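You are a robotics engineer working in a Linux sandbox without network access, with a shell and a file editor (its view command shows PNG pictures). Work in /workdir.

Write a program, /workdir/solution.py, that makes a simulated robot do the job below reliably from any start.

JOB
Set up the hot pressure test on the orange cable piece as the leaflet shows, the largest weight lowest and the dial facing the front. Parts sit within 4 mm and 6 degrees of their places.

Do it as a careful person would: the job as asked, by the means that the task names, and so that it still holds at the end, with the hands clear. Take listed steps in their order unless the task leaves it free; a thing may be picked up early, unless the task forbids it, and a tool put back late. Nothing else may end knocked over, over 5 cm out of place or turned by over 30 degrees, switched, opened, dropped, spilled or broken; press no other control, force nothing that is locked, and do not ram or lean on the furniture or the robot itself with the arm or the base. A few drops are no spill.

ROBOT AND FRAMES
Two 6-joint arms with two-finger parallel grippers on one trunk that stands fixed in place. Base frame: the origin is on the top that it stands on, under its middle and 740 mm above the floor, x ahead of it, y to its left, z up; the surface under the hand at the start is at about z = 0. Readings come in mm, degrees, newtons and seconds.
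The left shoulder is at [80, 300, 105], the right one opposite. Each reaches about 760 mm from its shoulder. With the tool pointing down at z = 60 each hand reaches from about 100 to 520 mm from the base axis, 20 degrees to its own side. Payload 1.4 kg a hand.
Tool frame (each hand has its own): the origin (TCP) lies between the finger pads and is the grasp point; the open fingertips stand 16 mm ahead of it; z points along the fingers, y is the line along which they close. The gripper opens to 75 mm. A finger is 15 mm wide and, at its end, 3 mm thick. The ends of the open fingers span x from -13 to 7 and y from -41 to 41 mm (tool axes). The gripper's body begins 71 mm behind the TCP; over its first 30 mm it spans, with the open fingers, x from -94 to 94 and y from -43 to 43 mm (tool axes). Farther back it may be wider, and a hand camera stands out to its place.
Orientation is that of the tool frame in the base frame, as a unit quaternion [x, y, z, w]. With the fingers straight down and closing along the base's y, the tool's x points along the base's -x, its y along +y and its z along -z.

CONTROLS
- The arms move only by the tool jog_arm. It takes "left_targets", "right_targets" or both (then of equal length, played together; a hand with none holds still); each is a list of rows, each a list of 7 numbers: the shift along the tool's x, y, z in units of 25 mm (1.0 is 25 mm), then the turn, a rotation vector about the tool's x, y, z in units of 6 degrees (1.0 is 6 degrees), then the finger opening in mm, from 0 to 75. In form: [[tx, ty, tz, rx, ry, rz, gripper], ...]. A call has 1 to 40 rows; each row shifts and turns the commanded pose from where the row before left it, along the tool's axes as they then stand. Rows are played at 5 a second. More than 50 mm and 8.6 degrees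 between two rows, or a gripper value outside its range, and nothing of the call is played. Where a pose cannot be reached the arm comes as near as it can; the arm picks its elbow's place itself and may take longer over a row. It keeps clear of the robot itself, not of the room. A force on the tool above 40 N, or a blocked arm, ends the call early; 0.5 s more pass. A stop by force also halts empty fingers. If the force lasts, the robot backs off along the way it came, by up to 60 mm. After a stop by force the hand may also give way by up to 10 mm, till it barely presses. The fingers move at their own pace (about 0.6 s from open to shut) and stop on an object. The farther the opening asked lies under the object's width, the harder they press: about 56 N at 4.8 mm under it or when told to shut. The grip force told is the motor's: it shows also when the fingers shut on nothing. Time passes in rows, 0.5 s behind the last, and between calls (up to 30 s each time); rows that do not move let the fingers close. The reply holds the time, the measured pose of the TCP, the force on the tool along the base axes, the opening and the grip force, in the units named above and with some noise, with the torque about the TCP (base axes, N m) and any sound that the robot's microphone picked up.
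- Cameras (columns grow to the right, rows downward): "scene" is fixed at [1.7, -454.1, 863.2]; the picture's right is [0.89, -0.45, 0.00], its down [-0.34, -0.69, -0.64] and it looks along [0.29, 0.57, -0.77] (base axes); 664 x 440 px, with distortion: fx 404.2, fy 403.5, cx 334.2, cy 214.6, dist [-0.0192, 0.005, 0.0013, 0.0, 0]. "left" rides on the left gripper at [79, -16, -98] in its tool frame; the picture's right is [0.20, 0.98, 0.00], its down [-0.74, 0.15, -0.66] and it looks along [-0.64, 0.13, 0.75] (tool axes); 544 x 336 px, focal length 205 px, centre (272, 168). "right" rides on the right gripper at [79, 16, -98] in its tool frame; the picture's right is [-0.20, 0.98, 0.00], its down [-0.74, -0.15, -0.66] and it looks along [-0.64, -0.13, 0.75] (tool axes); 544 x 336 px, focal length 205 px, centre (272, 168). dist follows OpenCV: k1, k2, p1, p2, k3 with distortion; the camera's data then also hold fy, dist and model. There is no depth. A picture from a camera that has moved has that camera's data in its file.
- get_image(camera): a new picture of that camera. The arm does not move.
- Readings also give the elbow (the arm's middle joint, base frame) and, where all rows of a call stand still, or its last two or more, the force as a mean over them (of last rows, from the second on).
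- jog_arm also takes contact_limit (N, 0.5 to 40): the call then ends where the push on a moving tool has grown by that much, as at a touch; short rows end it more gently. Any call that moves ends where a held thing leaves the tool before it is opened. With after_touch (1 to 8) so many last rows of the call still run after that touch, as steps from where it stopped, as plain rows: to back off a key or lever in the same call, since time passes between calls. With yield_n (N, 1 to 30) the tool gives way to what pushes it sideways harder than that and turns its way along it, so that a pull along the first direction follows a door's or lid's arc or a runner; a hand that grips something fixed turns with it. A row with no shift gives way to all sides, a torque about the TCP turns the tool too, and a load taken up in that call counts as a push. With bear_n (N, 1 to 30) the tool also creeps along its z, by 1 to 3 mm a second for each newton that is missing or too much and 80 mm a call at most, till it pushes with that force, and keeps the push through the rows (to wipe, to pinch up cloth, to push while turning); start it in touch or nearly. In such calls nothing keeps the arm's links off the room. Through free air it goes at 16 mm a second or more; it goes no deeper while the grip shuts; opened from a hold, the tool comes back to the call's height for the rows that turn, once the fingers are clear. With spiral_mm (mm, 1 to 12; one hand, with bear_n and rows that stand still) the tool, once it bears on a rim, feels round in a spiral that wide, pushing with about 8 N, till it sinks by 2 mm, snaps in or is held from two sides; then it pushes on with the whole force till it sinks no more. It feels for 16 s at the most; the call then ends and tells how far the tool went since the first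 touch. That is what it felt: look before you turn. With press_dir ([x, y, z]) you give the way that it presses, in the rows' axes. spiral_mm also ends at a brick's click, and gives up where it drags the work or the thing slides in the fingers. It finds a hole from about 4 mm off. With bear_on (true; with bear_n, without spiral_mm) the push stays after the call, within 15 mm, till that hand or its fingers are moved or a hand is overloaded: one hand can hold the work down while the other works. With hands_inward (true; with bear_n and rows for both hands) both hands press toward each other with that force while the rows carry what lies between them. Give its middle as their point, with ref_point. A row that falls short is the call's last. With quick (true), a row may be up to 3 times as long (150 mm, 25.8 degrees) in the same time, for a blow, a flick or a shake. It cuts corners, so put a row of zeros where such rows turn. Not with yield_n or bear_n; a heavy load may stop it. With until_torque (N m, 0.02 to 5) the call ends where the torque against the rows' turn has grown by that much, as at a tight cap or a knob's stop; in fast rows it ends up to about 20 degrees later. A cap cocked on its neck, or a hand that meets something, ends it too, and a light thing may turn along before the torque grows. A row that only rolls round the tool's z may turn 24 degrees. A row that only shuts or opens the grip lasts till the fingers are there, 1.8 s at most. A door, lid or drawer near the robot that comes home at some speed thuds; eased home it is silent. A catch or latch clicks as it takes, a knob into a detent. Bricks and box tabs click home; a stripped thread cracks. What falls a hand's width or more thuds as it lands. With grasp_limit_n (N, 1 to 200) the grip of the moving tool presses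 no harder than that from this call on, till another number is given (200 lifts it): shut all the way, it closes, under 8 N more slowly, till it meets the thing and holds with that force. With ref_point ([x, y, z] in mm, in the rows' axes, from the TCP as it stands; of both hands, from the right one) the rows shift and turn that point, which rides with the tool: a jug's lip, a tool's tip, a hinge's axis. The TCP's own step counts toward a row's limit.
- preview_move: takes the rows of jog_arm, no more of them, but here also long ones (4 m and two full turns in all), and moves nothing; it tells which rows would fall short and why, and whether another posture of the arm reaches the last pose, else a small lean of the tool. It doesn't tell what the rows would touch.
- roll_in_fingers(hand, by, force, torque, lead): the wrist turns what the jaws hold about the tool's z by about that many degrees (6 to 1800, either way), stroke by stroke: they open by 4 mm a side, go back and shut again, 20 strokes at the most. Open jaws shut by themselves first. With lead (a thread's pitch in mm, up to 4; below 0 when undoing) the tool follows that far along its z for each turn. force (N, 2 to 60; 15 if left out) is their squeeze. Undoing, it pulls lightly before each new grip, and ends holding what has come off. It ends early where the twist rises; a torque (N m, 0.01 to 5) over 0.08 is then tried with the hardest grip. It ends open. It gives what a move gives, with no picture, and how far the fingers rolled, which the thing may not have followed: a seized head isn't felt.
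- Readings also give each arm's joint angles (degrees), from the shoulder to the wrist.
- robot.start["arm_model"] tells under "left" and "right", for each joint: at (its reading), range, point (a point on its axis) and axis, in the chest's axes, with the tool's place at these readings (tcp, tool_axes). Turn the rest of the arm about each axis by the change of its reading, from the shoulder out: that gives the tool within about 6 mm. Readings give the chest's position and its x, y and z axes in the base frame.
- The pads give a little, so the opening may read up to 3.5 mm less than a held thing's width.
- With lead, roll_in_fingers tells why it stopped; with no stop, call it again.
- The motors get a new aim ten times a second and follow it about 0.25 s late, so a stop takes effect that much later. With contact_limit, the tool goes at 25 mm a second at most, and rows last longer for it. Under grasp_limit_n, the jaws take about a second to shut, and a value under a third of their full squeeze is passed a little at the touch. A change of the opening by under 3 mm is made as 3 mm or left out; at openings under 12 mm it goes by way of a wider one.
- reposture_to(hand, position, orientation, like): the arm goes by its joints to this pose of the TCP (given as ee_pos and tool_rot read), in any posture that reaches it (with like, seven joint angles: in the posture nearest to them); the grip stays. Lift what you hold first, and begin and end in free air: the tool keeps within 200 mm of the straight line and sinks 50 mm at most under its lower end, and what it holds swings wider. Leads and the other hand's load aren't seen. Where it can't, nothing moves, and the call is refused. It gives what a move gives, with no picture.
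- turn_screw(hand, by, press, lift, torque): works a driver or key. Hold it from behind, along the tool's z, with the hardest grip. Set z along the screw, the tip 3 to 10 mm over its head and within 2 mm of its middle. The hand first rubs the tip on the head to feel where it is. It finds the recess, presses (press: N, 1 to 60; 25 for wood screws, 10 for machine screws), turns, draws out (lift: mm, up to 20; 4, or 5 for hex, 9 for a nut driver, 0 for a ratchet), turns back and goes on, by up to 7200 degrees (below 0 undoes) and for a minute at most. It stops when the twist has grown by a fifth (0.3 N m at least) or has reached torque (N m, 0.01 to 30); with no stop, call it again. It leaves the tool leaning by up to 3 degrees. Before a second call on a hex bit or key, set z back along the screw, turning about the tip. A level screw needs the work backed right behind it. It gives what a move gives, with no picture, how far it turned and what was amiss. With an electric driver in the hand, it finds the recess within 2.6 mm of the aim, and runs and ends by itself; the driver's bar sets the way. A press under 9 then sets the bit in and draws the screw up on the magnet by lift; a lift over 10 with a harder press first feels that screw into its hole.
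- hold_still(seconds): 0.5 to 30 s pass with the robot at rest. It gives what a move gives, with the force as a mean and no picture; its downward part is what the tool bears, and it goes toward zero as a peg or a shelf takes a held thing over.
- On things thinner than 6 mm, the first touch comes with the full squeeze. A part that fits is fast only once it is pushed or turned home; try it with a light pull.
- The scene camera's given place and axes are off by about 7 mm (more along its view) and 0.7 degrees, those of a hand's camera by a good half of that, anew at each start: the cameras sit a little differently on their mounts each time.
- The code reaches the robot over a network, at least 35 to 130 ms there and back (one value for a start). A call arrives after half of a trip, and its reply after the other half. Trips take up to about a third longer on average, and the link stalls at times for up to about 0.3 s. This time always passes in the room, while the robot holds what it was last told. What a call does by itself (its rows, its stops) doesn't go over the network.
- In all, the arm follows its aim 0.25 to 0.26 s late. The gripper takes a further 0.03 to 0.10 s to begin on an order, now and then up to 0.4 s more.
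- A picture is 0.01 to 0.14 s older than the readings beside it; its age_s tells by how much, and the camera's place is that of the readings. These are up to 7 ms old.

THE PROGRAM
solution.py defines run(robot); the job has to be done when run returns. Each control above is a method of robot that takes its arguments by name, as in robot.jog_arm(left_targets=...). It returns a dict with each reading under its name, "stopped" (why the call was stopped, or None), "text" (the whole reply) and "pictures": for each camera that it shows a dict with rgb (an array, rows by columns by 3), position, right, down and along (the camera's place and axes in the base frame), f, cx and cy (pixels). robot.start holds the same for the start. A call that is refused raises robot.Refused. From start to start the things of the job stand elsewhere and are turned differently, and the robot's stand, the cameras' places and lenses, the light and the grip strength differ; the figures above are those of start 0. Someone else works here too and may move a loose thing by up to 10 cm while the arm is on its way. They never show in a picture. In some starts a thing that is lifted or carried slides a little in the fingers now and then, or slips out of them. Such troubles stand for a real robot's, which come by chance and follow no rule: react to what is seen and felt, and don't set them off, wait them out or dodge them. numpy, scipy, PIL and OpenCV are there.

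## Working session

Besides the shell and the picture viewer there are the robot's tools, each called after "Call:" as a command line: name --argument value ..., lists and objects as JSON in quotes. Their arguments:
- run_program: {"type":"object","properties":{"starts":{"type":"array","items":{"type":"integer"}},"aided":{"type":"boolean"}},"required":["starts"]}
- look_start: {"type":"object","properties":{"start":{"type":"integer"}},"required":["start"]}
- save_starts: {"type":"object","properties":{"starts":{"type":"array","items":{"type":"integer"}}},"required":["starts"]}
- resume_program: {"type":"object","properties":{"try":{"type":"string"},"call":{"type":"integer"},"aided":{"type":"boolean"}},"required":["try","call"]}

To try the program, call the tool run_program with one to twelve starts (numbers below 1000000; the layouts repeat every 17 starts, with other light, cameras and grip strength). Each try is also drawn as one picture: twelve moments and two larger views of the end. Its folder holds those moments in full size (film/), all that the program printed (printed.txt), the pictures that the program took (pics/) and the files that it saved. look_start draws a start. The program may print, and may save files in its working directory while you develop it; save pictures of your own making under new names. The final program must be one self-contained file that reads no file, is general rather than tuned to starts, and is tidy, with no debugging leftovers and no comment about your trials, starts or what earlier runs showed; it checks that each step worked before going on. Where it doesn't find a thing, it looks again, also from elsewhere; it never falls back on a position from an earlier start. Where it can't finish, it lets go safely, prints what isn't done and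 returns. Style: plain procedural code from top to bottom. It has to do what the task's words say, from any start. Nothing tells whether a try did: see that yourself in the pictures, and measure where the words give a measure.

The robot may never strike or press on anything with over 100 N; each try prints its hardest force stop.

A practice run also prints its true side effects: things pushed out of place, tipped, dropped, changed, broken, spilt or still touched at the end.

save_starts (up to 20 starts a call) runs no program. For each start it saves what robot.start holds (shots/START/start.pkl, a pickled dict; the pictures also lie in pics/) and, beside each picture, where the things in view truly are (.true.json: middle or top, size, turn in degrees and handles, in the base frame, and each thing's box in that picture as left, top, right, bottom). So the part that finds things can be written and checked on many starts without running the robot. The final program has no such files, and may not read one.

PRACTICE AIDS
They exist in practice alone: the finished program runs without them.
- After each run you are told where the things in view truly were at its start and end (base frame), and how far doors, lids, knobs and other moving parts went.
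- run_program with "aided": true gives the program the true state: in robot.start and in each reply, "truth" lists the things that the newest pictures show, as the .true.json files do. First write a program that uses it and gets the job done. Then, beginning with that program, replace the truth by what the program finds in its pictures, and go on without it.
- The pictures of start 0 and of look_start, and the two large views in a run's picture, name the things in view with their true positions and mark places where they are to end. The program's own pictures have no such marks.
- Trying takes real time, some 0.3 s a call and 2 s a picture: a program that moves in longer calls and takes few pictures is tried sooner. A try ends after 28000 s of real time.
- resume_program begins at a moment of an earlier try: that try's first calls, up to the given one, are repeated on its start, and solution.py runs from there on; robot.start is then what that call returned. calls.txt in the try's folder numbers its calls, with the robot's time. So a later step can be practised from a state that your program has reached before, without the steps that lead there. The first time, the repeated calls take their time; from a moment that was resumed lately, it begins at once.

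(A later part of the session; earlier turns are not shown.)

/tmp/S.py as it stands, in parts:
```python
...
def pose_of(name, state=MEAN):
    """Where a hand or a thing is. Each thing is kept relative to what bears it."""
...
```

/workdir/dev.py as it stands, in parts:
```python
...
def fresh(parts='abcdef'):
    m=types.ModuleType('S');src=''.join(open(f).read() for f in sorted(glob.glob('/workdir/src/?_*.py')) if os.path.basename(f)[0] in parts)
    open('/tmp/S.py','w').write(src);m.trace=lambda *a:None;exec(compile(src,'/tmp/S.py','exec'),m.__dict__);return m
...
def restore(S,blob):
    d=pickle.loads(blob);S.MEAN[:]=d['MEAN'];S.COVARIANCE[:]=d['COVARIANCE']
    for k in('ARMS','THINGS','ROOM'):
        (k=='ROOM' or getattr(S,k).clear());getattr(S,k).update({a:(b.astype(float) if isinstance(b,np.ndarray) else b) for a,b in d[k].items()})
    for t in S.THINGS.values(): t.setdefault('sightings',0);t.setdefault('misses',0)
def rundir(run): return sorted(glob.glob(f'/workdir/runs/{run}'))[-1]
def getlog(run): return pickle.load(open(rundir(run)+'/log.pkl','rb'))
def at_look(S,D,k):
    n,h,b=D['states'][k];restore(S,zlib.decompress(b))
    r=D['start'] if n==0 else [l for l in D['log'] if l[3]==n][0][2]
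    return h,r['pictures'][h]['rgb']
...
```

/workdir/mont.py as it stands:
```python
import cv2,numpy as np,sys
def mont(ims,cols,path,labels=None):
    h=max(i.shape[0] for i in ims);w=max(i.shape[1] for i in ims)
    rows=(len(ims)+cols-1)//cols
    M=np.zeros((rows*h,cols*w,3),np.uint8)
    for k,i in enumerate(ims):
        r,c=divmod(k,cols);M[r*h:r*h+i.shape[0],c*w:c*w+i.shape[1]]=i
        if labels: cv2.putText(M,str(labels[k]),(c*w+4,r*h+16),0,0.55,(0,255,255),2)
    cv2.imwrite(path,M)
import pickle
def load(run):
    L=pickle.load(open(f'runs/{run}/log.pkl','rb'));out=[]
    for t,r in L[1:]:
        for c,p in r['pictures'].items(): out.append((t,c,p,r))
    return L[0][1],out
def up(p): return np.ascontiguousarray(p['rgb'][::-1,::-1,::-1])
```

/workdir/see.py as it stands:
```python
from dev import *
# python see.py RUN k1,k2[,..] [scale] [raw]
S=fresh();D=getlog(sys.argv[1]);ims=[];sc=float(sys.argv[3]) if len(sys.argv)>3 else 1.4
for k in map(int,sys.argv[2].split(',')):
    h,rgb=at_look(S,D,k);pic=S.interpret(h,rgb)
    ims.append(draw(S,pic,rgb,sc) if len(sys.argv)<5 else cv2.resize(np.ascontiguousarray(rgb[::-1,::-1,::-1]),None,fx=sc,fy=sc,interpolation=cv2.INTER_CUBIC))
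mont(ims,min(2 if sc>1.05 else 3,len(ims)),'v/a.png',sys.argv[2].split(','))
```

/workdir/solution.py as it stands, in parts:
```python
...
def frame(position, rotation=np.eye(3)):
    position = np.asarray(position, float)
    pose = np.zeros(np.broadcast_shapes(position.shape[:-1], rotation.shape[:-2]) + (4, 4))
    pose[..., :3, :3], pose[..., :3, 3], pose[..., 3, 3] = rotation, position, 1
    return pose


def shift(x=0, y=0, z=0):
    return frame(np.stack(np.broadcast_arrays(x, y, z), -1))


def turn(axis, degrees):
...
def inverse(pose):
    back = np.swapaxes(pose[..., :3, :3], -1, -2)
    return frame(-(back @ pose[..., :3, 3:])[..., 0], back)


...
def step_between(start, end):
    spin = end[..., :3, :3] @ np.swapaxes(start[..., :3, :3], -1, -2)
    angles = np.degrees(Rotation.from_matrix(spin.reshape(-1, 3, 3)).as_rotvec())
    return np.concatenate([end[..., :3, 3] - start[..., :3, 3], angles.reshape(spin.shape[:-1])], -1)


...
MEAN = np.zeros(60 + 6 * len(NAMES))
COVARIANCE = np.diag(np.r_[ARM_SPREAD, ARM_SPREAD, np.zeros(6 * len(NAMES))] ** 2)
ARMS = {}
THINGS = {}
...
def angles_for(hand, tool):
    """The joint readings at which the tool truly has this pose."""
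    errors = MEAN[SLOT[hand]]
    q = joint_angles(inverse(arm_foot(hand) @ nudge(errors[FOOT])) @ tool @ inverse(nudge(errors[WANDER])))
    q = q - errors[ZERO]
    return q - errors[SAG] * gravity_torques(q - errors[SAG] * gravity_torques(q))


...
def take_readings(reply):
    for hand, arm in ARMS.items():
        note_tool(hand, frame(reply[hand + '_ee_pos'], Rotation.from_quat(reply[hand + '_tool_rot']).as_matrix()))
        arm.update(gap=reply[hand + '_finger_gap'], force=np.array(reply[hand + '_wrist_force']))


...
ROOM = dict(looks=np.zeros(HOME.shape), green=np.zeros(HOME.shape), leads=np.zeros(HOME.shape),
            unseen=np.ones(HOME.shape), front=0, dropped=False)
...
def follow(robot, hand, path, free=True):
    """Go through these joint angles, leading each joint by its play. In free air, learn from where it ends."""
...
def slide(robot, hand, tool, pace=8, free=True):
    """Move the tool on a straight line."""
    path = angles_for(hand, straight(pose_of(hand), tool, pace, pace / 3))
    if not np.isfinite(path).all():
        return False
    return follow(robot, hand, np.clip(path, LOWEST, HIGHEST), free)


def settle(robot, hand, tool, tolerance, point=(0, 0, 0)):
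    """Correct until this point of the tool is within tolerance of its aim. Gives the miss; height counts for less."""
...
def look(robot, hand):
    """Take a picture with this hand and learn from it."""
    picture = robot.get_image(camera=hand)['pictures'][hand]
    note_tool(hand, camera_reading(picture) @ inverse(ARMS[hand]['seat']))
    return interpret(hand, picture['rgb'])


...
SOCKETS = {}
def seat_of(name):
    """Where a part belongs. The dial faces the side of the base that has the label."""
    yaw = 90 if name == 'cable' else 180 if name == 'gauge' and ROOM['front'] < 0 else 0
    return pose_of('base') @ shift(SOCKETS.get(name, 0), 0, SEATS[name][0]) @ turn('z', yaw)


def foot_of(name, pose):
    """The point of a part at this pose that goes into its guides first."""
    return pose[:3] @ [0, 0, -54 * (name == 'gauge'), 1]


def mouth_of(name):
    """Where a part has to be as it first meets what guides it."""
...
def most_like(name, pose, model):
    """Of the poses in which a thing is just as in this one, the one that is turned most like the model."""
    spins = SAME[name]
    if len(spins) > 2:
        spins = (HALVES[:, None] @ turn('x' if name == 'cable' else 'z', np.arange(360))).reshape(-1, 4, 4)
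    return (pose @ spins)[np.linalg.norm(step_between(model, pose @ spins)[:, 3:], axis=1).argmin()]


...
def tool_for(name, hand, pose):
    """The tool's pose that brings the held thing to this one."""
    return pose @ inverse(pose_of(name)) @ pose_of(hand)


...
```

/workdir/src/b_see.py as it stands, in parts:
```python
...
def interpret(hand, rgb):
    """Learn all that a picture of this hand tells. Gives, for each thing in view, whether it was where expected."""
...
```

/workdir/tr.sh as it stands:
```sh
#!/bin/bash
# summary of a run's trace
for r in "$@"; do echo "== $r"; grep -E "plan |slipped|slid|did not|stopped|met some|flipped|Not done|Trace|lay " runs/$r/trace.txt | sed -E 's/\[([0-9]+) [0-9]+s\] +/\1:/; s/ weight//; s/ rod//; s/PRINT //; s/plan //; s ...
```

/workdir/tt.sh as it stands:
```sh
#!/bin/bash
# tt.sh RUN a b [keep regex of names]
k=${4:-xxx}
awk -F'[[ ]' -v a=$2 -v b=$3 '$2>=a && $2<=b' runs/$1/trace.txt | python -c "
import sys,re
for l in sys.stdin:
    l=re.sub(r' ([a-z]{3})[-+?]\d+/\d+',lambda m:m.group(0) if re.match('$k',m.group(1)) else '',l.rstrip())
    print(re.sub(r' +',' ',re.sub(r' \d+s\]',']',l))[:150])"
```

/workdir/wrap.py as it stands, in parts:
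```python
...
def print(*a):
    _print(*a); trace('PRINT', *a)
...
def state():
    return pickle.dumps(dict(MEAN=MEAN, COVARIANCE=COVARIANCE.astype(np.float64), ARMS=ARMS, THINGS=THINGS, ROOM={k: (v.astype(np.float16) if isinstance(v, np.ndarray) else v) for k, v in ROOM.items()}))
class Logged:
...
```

```bash
cd /workdir; export OMP_NUM_THREADS=1; ./tr.sh 017_start4 017_start5 017_start6 017_start7 017_start12 017_start15 017_start16; ./tt.sh 017_start4 58 170 'out|bas|inn' | cut -c1-110
```

```text
== 017_start4
4:gauge flipped 0.1 17.3|12:The l arm stopped: out of reach|14:The l arm stopped: out of reach|30:inner r 50.2|61:outer r 69.9|100:The outer did not go in.|116:The outer did not go in.|131:The outer did not go in.|146:The outer did not go in.|148:lay outer 23.8 [ 698.2 -136.4    5.2]|158:lay outer 15.7 [ 698.2 -136.4    5.2]|158:lay outer 14.9 [ 698.2 -136.4    5.2]|166:lay outer -99.0 [310.  286.5   6. ]|169:Not done: outer, cable, yoke, large, medium weight, small weight, bridge, gauge not in place.|
== 017_start5
6:gauge flipped 0.1 13.2|22:inner r 20.1|48:outer r 20.0|74:cable r 15.7|102:yoke r 10 None lean 0.6|112:lay yoke 24.3 [202.2  61.4  11.4]|127:yoke l 10 None lean 43.7|132:yoke l 10 None lean 14.6|140:lay yoke 25.1 [177.3  82.6   0. ]|154:yoke r 51.8|187:large r 19.0|219:medium r 4.0|224:The r arm stopped: out of reach|225:medium r 4.0|228:The r arm stopped: out of reach|229:medium r 42 None lean 0.9|233:The r arm stopped: out of reach|234:medium r 5.2|237:The r arm stopped: out of reach|238:medium r 42 None lean 10.9|242:The r arm stopped: out of reach|243:medium r 42 None lean 19.8|252:lay medium 21.4 [ 190. -480.    0.]|260:medium r 15.0|282:small r 19.2|304:bridge r 27.3|328:gauge r 53 None lean 29.3|338:lay gauge 18.3 [ 130. -690.   10.]|353:gauge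 r 38.9|386:gauge l 59.4|
== 017_start6
13:outer l 9.8|39:inner l 10.1|67:cable r 45.3|92:yoke r 46.0|110:The r arm stopped: stopped in row 5 (right hand): the held thing l the tool|111:The yoke slipped out of the fingers.|186:Not done: yoke, large, medium weight, small weight, bridge, gauge not in place.|
== 017_start7
0:gauge flipped 0.1 13.4|18:inner l 9.7|54:outer l 10.0|81:cable r 45.4|107:yoke l 30.0|144:large r 20.2|158:The r arm has met something.|181:medium l 14.0|211:small r 19.5|243:bridge l 27.4|270:gauge l 53 None lean 18.8|285:lay gauge 21.6 [ 240. -120.   10.]|298:gauge r 29.6|
== 017_start12
17:outer l 19.9|47:inner l 20.1|72:cable r 45.5|98:yoke l 29.7|132:large l 18.4|164:medium l 8.4|186:The medium did not go in.|207:small r 24.9|231:bridge l 26.6|256:gauge l 19.6|261:The l arm has met something.|262:gauge l 19.5|266:The l arm has met something.|267:gauge r 39.4|
== 017_start15
6:gauge flipped 0.0 13.0|73:inner l 20.1|106:outer l 20.1|125:The outer did not go in.|146:cable l 47.5|173:yoke l 29.3|208:large l 20.3|241:medium l 8.8|265:small l 28.8|294:bridge l 26.7|316:gauge l 19.8|
== 017_start16
16:outer l 19.6|46:inner l 19.9|56:slid 32.0 0.8 0.4|75:cable r 46.1|102:The cable did not go in.|126:cable r 0.8|156:yoke r 28.6|189:large r 15.2|218:The large did not go in.|241:medium l 13.7|249:medium r 14.8|272:small r 14.3|304:bridge r 27.3|330:gauge l 53 None lean 0.6|347:lay gauge 23.9 [ 130. -100.   10.]|362:gauge r 9.3|372:gauge l 8.8|383:The l arm stopped: stopped in row 5 (left hand): the held thing left the tool|384:The gauge slipped out of the fingers.|387:gauge l 9.3|404:The l arm stopped: out of reach|404:The gauge did not go in.|405:The l arm stopped: out of reach|406:lay gauge -99.0 [128.2 -98.7   9.6]|406:lay gauge -10.4 [130. 100.  10.]|407:Not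 done: gauge not in place.|
[61] look 21 r bas+78/207 out+82/50 inn+73/93
[61] seated? inner rod [ 1.3 1.1 -0.6 0.1 -0.2 -0.1]
[61] direct outer rod 78 95.53
[61] plan outer rod right 12 base lean 69.99
[64] look 22 r out+72/95
[64] pick outer rod off [-0.9 -0.7 -0. 0. -0.1 -0.1] to go [ 64.8 -22.8 -36. -0.8 1.1 -0. ]
[71] look 23 r out+80/150
[71] pick outer rod off [-1.2 -0.8 -0. 0. -0.1 -0.2] to go [-1.1 -1.3 -0. -0.1 -0. -0.1]
[73] gap 10.7 12
[75] look 24 r out+78/90
[77] look 25 r out+80/90
[79] look 26 r out+82/90
[79] insert outer rod merit 25.8
[81] look 27 r out+77/91 inn+49/35
[82] watch [ 45.9 -107.6 263.4] [ 0.6 -0.7 -0.3] [ 0.6 0.8 -0. ]
[83] look 28 l bas+75/178 out+88/62 inn+84/78
[83] over [-6.1 -4.9 16.1 -0.8 1.5 -0.2]
[91] look 29 l bas+72/184 out+91/66 inn+76/80
[92] strayed inner rod [ 0. -0. -0.] 8.64 -10.3 0.84
[92] look 30 r out+79/90 inn+84/22
[92] over [-1. -1.7 6.1 -0.2 0.6 -0.1]
[98] lag [ 3. 2.5 14.4] [-0.8 -1.5 3.1]
[99] lag [ 4.3 4.5 14.2] [-2.1 -1.2 4.1]
[100] lag [ 5. 6. 13.9] [-3.2 -1.8 4.6]
[100] PRINT The outer rod did not go in.
[102] look 31 r out+75/92
[102] insert outer rod merit 25.63
[105] look 32 r out+78/93
[106] watch [ 63.2 -102.7 280.3] [ 0.6 -0.7 -0.4] [ 0.6 0.8 -0. ]
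[107] look 33 l bas+79/176 out+85/63 inn+88/68
[107] over [ 1.9 -1.9 28. -1.7 0.5 -0.2]
[111] look 34 l bas+80/179 out+87/63 inn+86/68
[112] look 35 r out+82/93 inn+75/18
[112] over [ 0.8 0.2 11.3 -0.2 -0.1 0.1]
[115] lag [ 1.4 2.6 13.9] [-2.6 -2. 3.6]
[116] lag [ 2.8 4. 13.6] [-2.8 -2.1 4.7]
[116] PRINT The outer rod did not go in.
[118] look 36 r out+77/94
[118] insert outer rod merit 24.86
[121] look 37 r out+80/94
[122] watch [-110.3 -126.3 271.1] [ 0.5 -0.8 -0.4] [ 0.6 0.8 -0. ]
[123] look 38 l bas+75/235 out+83/56 inn+65/57
[123] over [-1.5 -1.7 20.1 -1.3 1.2 -0.2]
[125] look 39 l bas+73/240 out+84/58 inn+78/59
[126] look 40 r out+83/95 inn+88/23
[126] over [ 0.7 -0.4 10.6 -0.1 -0.2 -0. ]
[130] lag [ 1.2 1.8 13.6] [-3. -1.8 3.9]
[131] lag [ 1.8 2.4 13.3] [-4.3 -3. 5.1]
[131] PRINT The outer rod did not go in.
[133] look 41 r out+80/95
[133] insert outer rod merit 24.25
[136] look 42 r out+80/95
[137] watch [-43.9 -66.7 303.3] [ 0.6 -0.6 -0.4] [ 0.6 0.8 -0. ]
[138] look 43 l bas+77/231 out+90/52 inn+97/53
[138] over [-1.1 -0.6 20.6 -0.8 1. -0.3]
[141] look 44 l bas+77/231 out+96/55 inn+97/53
[142] look 45 r out+82/95 inn+89/22
[142] over [ 1.4 -0.1 11.6 0.1 -0.4 0.1]
[145] lag [ 1.2 2.4 13.8] [-1.7 -2.3 4.5]
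[146] lag [ 2.4 3.3 13.6] [-3.4 -2.6 5.4]
[146] PRINT The outer rod did not go in.
[148] look 46 r out+79/96 inn+90/20
[148] lay outer rod 23.88 [ 698.2 -136.4 5.2]
[151] look 47 r out+67/96
[156] lag [21.6 6.1 45.8] [-0.9 0.5 2.8]
[158] look 48 r out+63/96
[158] lay outer rod 15.79 [ 698.2 -136.4 5.2]
[158] lay outer rod 14.96 [ 698.2 -136.4 5.2]
[160] look 49 r out+69/96
[164] lag [18.4 4.2 46.1] [-0.9 0.5 4. ]
[166] look 50 r out+65/96
[166] lay outer rod -99.0 [310. 286.5 6. ]
[169] seated? inner rod [-0.2 -0.2 -2.1 0.5 0. -0.1]
[169] PRINT Not done: outer rod, cable, yoke, large weight, medium weight, small weight, bridge, gauge not in 
[169] end
```

```bash
cd /workdir; export OMP_NUM_THREADS=1; cat crop.py; python see.py 017_start4 23,24,44,45 1.15; python - <<'E'
from dev import *
S=fresh();D=getlog('017_start4')
for k in (29,34,39,44,45):
    h,rgb=at_look(S,D,k);S.interpret(h,rgb);n=D['states'][k][0];T=[l for l in D['log'] if l[3]==n][0][2]['truth'];T=T['things'] if isinstance(T,dict) else T
    print(k,[(t['name'][:5],t['centre'],t['tilt']) for t in T if 'rod' in t['name'] or 'base' in t['name']],S.pose_of('base')[:3,3],(S.pose_of('outer rod')@[0,0,76.5,1])[:3],S.pose_of('outer rod')[:3,2],S.SOCKETS)
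E
```

```text
from dev import *
# python crop.py name run:k,k run:k ... ; zoomed raw + overlay
S=fresh();name=[n for n in S.NAMES if n.startswith(sys.argv[1])][0];ims=[]
for a in sys.argv[2:]:
    run,ks=a.split(':');D=getlog(run)
    for k in map(int,ks.split(',')):
        h,rgb=at_look(S,D,k);pic=S.interpret(h,rgb)
        T=S.inverse(S.camera_of(h))@S.pose_of(name);uv=S.project(h,S.carry(T,S.corners(S.SHAPES[name])))
        lo=np.maximum(uv.min(0)-10,0).astype(int);hi=np.minimum(uv.max(0)+10,[544,336]).astype(int);s=min(760/(hi-lo)[0],420/(hi-lo)[1])
        im=cv2.resize(np.ascontiguousarray((255*(rgb[lo[1]:hi[1],lo[0]:hi[0],::-1]/255.)**.7).astype(np.uint8)),None,fx=s,fy=s,interpolation=cv2.INTER_CUBIC)
        P,_,sd,_=S.contour(pic,S.SHAPES[name],T,S.scenery(h,[o for o in S.present() if o!=name]))
        for u in S.project(h,S.carry(T,P)): cv2.circle(im,tuple(((u-lo+.5)*s*16-8).round().astype(int)),18,(255,0,255),-1,cv2.LINE_AA,4)
        ims.append(im[::-1,::-1])
mont(ims,2 if max(i.shape[1] for i in ims)>450 else 4,'v/a.png')
29 [('guide', [534.0, -2.0, 124.0], 1), ('guide', [425.0, 0.0, 91.0], 0), ('press', [480.0, 0.0, 22.0], 0)] [481.18   2.11   0.33] [535.14   1.52 125.41] [0.01 0.   1.  ] {}
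34 [('guide', [535.0, 2.0, 129.0], 1), ('guide', [425.0, 0.0, 91.0], 0), ('press', [480.0, 0.0, 22.0], 0)] [481.29   1.92   0.35] [536.44   3.07 130.24] [-0.  0.  1.] {}
39 [('guide', [534.0, 1.0, 128.0], 0), ('guide', [425.0, 0.0, 91.0], 0), ('press', [480.0, 0.0, 22.0], 0)] [481.21   1.86   0.37] [535.79   2.12 129.68] [-0.01  0.    1.  ] {}
44 [('guide', [534.0, 1.0, 130.0], 0), ('guide', [425.0, 0.0, 91.0], 0), ('press', [480.0, 0.0, 22.0], 0)] [481.14   1.69   0.38] [536.16   2.24 130.8 ] [-0.01 -0.    1.  ] {}
45 [('guide', [534.0, 1.0, 130.0], 0), ('guide', [425.0, 0.0, 91.0], 0), ('press', [480.0, 0.0, 22.0], 0)] [481.14   1.7    0.38] [536.75   1.86 130.15] [-0.01 -0.    1.  ] {}
```

View /workdir/v/a.png

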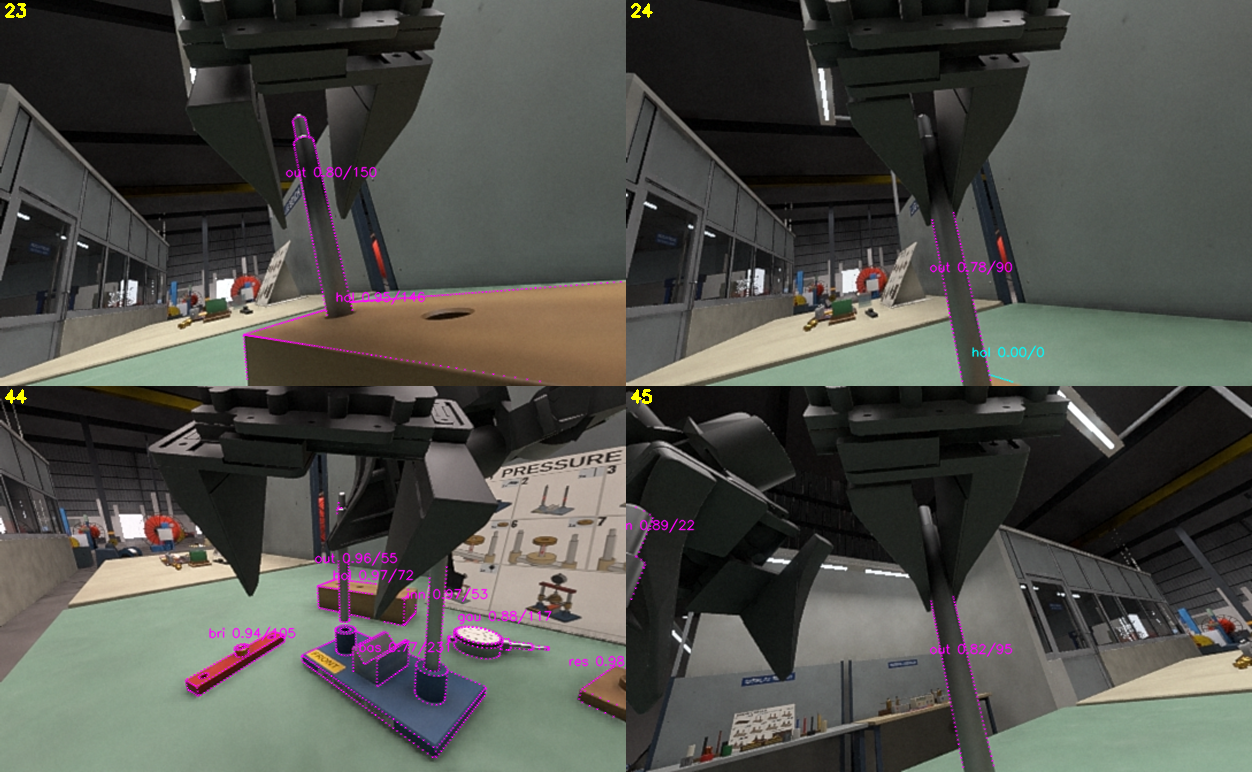

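```bash
cd /workdir; cat > resume.py <<'E'
# python resume.py RUN k snippet.py : solution.py that restores the state at look k and runs exp(robot)
from dev import *
import base64
D=getlog(sys.argv[1]);k=int(sys.argv[2]);n,h,b=D['states'][k]
src=''.join(open(f).read() for f in sorted(glob.glob('src/?_*.py')))+open('wrap.py').read()
src+=f'''
import base64, zlib
def _run(robot):
    d = pickle.loads(zlib.decompress(base64.b64decode({base64.b64encode(b)!r})))
    MEAN[:] = d['MEAN']; COVARIANCE[:] = d['COVARIANCE']; ARMS.update(d['ARMS']); THINGS.update(d['THINGS']); SOCKETS.update(d.get('SOCKETS', {{}}))
    ROOM.update({{a: (b.astype(float) if isinstance(b, np.ndarray) else b) for a, b in d['ROOM'].items()}})
    interpret({h!r}, robot.start['pictures'][{h!r}]['rgb'])
    exp(robot)
'''+open(sys.argv[3]).read()
open('solution.py','w').write(src);print('resume at call',n)
E
sed -i 's/THINGS=THINGS, ROOM/THINGS=THINGS, SOCKETS=SOCKETS, ROOM/' wrap.py
sed -i "s/^    for t in S.THINGS.values(): t.setdefault/    S.SOCKETS.update(d.get('SOCKETS',{}))\n&/" dev.py
cat > x1.py <<'E'
def exp(robot):
    name,hand='outer rod','right'; SOCKETS.update({'outer rod':55 if pose_of('base')[0,0]>0 else -55}); SOCKETS['inner rod']=-SOCKETS['outer rod']
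    spin=inverse(seat_of(name))@most_like(name,seat_of(name),pose_of(name))
    for off in ([0,0],[2.5,0],[0,2.5],[-2.5,0],[0,-2.5],[2,2]):
      for mode in ('own','built'):
        aim=shift(*off)@mouth_of(name)@spin
        slide(robot,hand,tool_for(name,hand,shift(z=12)@aim),free=False)
        look(robot,'left');look(robot,hand)
        aim=shift(*off)@mouth_of(name)@spin
        m=settle(robot,hand,tool_for(name,hand,shift(z=4)@aim),0.6,foot_of(name,inverse(pose_of(hand))@pose_of(name)))
        slide(robot,hand,tool_for(name,hand,shift(z=-12)@aim),4,free=False)
        o=step_between(mouth_of(name)@spin,pose_of(name));print(off,mode,'miss %.1f'%m,o,ARMS[hand]['force'])
        if o[2]<-5: continue
        if mode=='own':
            angles=np.arange(0,900,30)
            spiral=turn('z',angles)[:,:3,0]*(1+angles/400)[:,None]
            follow(robot,hand,angles_for(hand,frame(spiral)@tool_for(name,hand,shift(z=-12)@aim)),free=False)
        else:
            r=robot.jog_arm(right_targets=[[0,0,0,0,0,0,0]]*2,bear_n=6,spiral_mm=4,press_dir=(-pose_of(hand)[2,:3]).tolist());take_readings(r)
            ARMS[hand].update(command=ARMS[hand]['reading'],doubt=1);print(r['stopped'],[x for x in r['text'].split('\n') if not x.startswith(('left_','right_','chest'))])
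        print('   ->',step_between(mouth_of(name)@spin,pose_of(name)),ARMS[hand]['force'])
E
export OMP_NUM_THREADS=1; python resume.py 017_start4 35 x1.py
```

```text
resume at call 112
```

Call:
resume_program --try "017_start4" --call 112 --aided true

```text
start 4: the program ran to its end; ended at 481 s after 146 calls; force stops 0; side effects: dent base is still touched; dent rod0 is still touched; picture: runs/018_start4/film.png
truly, at the start (base frame, mm): guide rod middle [695.0, -137.0, 83.0], turned -166.0 degrees; guide rod middle [647.0, -149.0, 83.0], turned -166.0 degrees; cable test piece middle [133.0, -101.0, 31.0], turned -103.0 degrees; load yoke middle [77.0, 81.0, 37.0], turned 171.0 degrees; large ring weight middle [247.0, 19.0, 6.0], turned -155.0 degrees; medium ring weight middle [342.0, 58.0, 5.0], turned 139.0 degrees; small ring weight middle [146.0, 135.0, 4.0], turned -174.0 degrees; gauge bridge middle [621.0, 105.0, 11.0], turned -73.0 degrees; dent gauge middle [418.0, -156.0, 10.0], turned -59.0 degrees; leaflet middle [366.0, -373.0, 133.0], turned -176.0 degrees; plywood yoke rest middle [219.0, -121.0, 17.0], turned 167.0 degrees; pressure rig base middle [480.0, 0.0, 22.0], turned 180.0 degrees; drilled plywood holder middle [637.0, -151.0, 24.0], turned -166.0 degrees
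truly, at the end (base frame, mm): guide rod middle [548.0, 7.0, 91.0], turned -121.0 degrees; guide rod middle [425.0, 0.0, 91.0], turned -150.0 degrees; cable test piece middle [133.0, -101.0, 31.0], turned -103.0 degrees; load yoke middle [77.0, 81.0, 37.0], turned 171.0 degrees; large ring weight middle [247.0, 19.0, 6.0], turned -155.0 degrees; medium ring weight middle [342.0, 58.0, 5.0], turned 139.0 degrees; small ring weight middle [146.0, 135.0, 4.0], turned -174.0 degrees; gauge bridge middle [621.0, 105.0, 11.0], turned -73.0 degrees; dent gauge middle [418.0, -156.0, 10.0], turned -59.0 degrees; pressure rig base middle [480.0, 0.0, 22.0], turned -180.0 degrees; drilled plywood holder middle [632.0, -152.0, 24.0], turned -165.0 degrees; plywood yoke rest middle [219.0, -121.0, 17.0], turned 167.0 degrees; leaflet middle [366.0, -373.0, 133.0], turned -176.0 degrees
7 [ 2.9  2.2 -0.7  0.9 -0.6  0.4] [-0.7 -1.4  4.1]
   -> [ 2.4  3.8 -0.7  1.1 -0.7  0.4] [1.  0.2 2.3]
[2.5, 0] built miss 1.1 [ 8.6  3.2  0.7  0.8 -1.5  0. ] [ 0.1 -0.6  2.1]
stopped in row 2 (right hand): it sank and bears again, or is held from two sides; the commanded pose is now the measured one ['time_s: 292.4', "right joints allow a turn about the tool's z of: [130.0, -100.0]", 'the right tool went since the first touch: [3.0, -0.8, -28.2]', 'stopped in row 2 (right hand): it sank and bears again, or is held from two sides; the commanded pose is now the measured one']
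   -> [ 25.9   7.9 -26.4   3.4  -8.4   0.5] [ 0.2 -0.3  0. ]
[0, 2.5] own miss 14.0 [12.4 -1.5 -0.2  0.2 -2.8 -1.4] [ 3.1 -7.  -0.6]
   -> [-39.7  47.8   1.5   4.8   3.    8.3] [ 2.6  0.4 -1.7]
[0, 2.5] built miss 9.2 [ 0.3 11.2 -0.7  1.3 -1.2  1.8] [-0.1  0.1  1.6]
None ['time_s: 359.5', "right joints allow a turn about the tool's z of: [120.0, -110.0]", 'the right tool went since the first touch: [-1.9, -6.8, -1.0]']
   -> [ 13.7  19.6 -29.7   5.3 -10.6   5.2] [-2.  -2.1  3.8]
[-2.5, 0] own miss 13.8 [-13.   -5.8 -23.2  -1.6   2.9   0.1] [-0.5  0.4  0.8]
[-2.5, 0] built miss 13.5 [ -4.1   4.3 -11.4   0.3   0.3   1. ] [-4.2 -1.6  1.8]
[0, -2.5] own miss 1.0 [ 4.  -0.3 -1.5  0.7 -1.5 -0.1] [ 0.3 -0.8  1.8]
   -> [ 4.   2.4 -1.   0.9 -1.8  0.2] [ 2.3  1.1 -0.6]
[0, -2.5] built miss 1.3 [ 5.4 -1.  -1.6  0.7 -1.5 -0. ] [-1.2  0.4  2. ]
stopped in row 2 (right hand): it sank and bears again, or is held from two sides; the commanded pose is now the measured one ['time_s: 438.2', "right joints allow a turn about the tool's z of: [110.0, -110.0]", 'the right tool went since the first touch: [5.4, -4.2, -28.2]', 'stopped in row 2 (right hand): it sank and bears again, or is held from two sides; the commanded pose is now the measured one']
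   -> [ 20.2  -0.2 -29.6   1.8  -5.7  -0.9] [-0.3  0.9 -0.4]
[2, 2] own miss 25.6 [-8.1 19.6 -5.6  2.2  0.7  3.4] [-0.5  0.   0.3]
[2, 2] built miss 1.3 [ 6.   5.9 -1.8  0.9 -1.6  0.3] [-0.6  0.4  0.7]
stopped in row 2 (right hand): it sank and bears again, or is held from two sides; the commanded pose is now the measured one ['time_s: 480.5', "right joints allow a turn about the tool's z of: [110.0, -110.0]", 'the right tool went since the first touch: [3.9, 2.7, -6.6]', 'stopped in row 2 (right hand): it sank and bears again, or is held from two sides; the commanded pose is now the measured one']
   -> [ 17.1   9.4 -29.2   0.8  -3.2   0.2] [-0.6 -0.8  1.1]
```

```bash
cd /workdir; head -12 runs/018_start4/printed.txt | cut -c1-330; ./tt.sh 018_start4 0 40 'out|bas' | grep -v PRINT
```

```text
[0, 0] own miss 0.8 [ 2.   2.  -0.5  0.8 -0.9  0.5] [-0.7 -1.6  3.3]
   -> [ 1.7  3.1 -0.3  1.2 -0.9  0.2] [ 1.3 -1.3  2.8]
[0, 0] built miss 0.6 [ 1.9  1.7 -1.1  0.6 -0.7  0. ] [-1.9 -2.3  2.7]
stopped in row 2 (right hand): it sank and bears again, or is held from two sides; the commanded pose is now the measured one ['time_s: 257.5', "right joints allow a turn about the tool's z of: [120.0, -110.0]", 'the right tool went since the first touch: [1.5, -0.7, -25.9]', 'stopped in row 2 (right hand): it sank and bears aga
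   -> [  6.7   9.  -26.5   6.4  -2.1   2.8] [-0.4 -0.6 -0.1]
[2.5, 0] own miss 0.7 [ 2.9  2.2 -0.7  0.9 -0.6  0.4] [-0.7 -1.4  4.1]
   -> [ 2.4  3.8 -0.7  1.1 -0.7  0.4] [1.  0.2 2.3]
[2.5, 0] built miss 1.1 [ 8.6  3.2  0.7  0.8 -1.5  0. ] [ 0.1 -0.6  2.1]
stopped in row 2 (right hand): it sank and bears again, or is held from two sides; the commanded pose is now the measured one ['time_s: 292.4', "right joints allow a turn about the tool's z of: [130.0, -100.0]", 'the right tool went since the first touch: [3.0, -0.8, -28.2]', 'stopped in row 2 (right hand): it sank and bears aga
   -> [ 25.9   7.9 -26.4   3.4  -8.4   0.5] [ 0.2 -0.3  0. ]
[0, 2.5] own miss 14.0 [12.4 -1.5 -0.2  0.2 -2.8 -1.4] [ 3.1 -7.  -0.6]
   -> [-39.7  47.8   1.5   4.8   3.    8.3] [ 2.6  0.4 -1.7]
[0] look 0 r out+81/93
[2] look 1 l bas+77/181 out+89/64
[3] look 2 r out+82/93
[12] look 3 l bas+79/178 out+87/62
[13] look 4 r out+84/93
[21] look 5 l bas+78/179 out+85/61
[22] look 6 r out+82/93
[33] look 7 l bas+77/180 out+87/63
[34] look 8 r out+82/94
```

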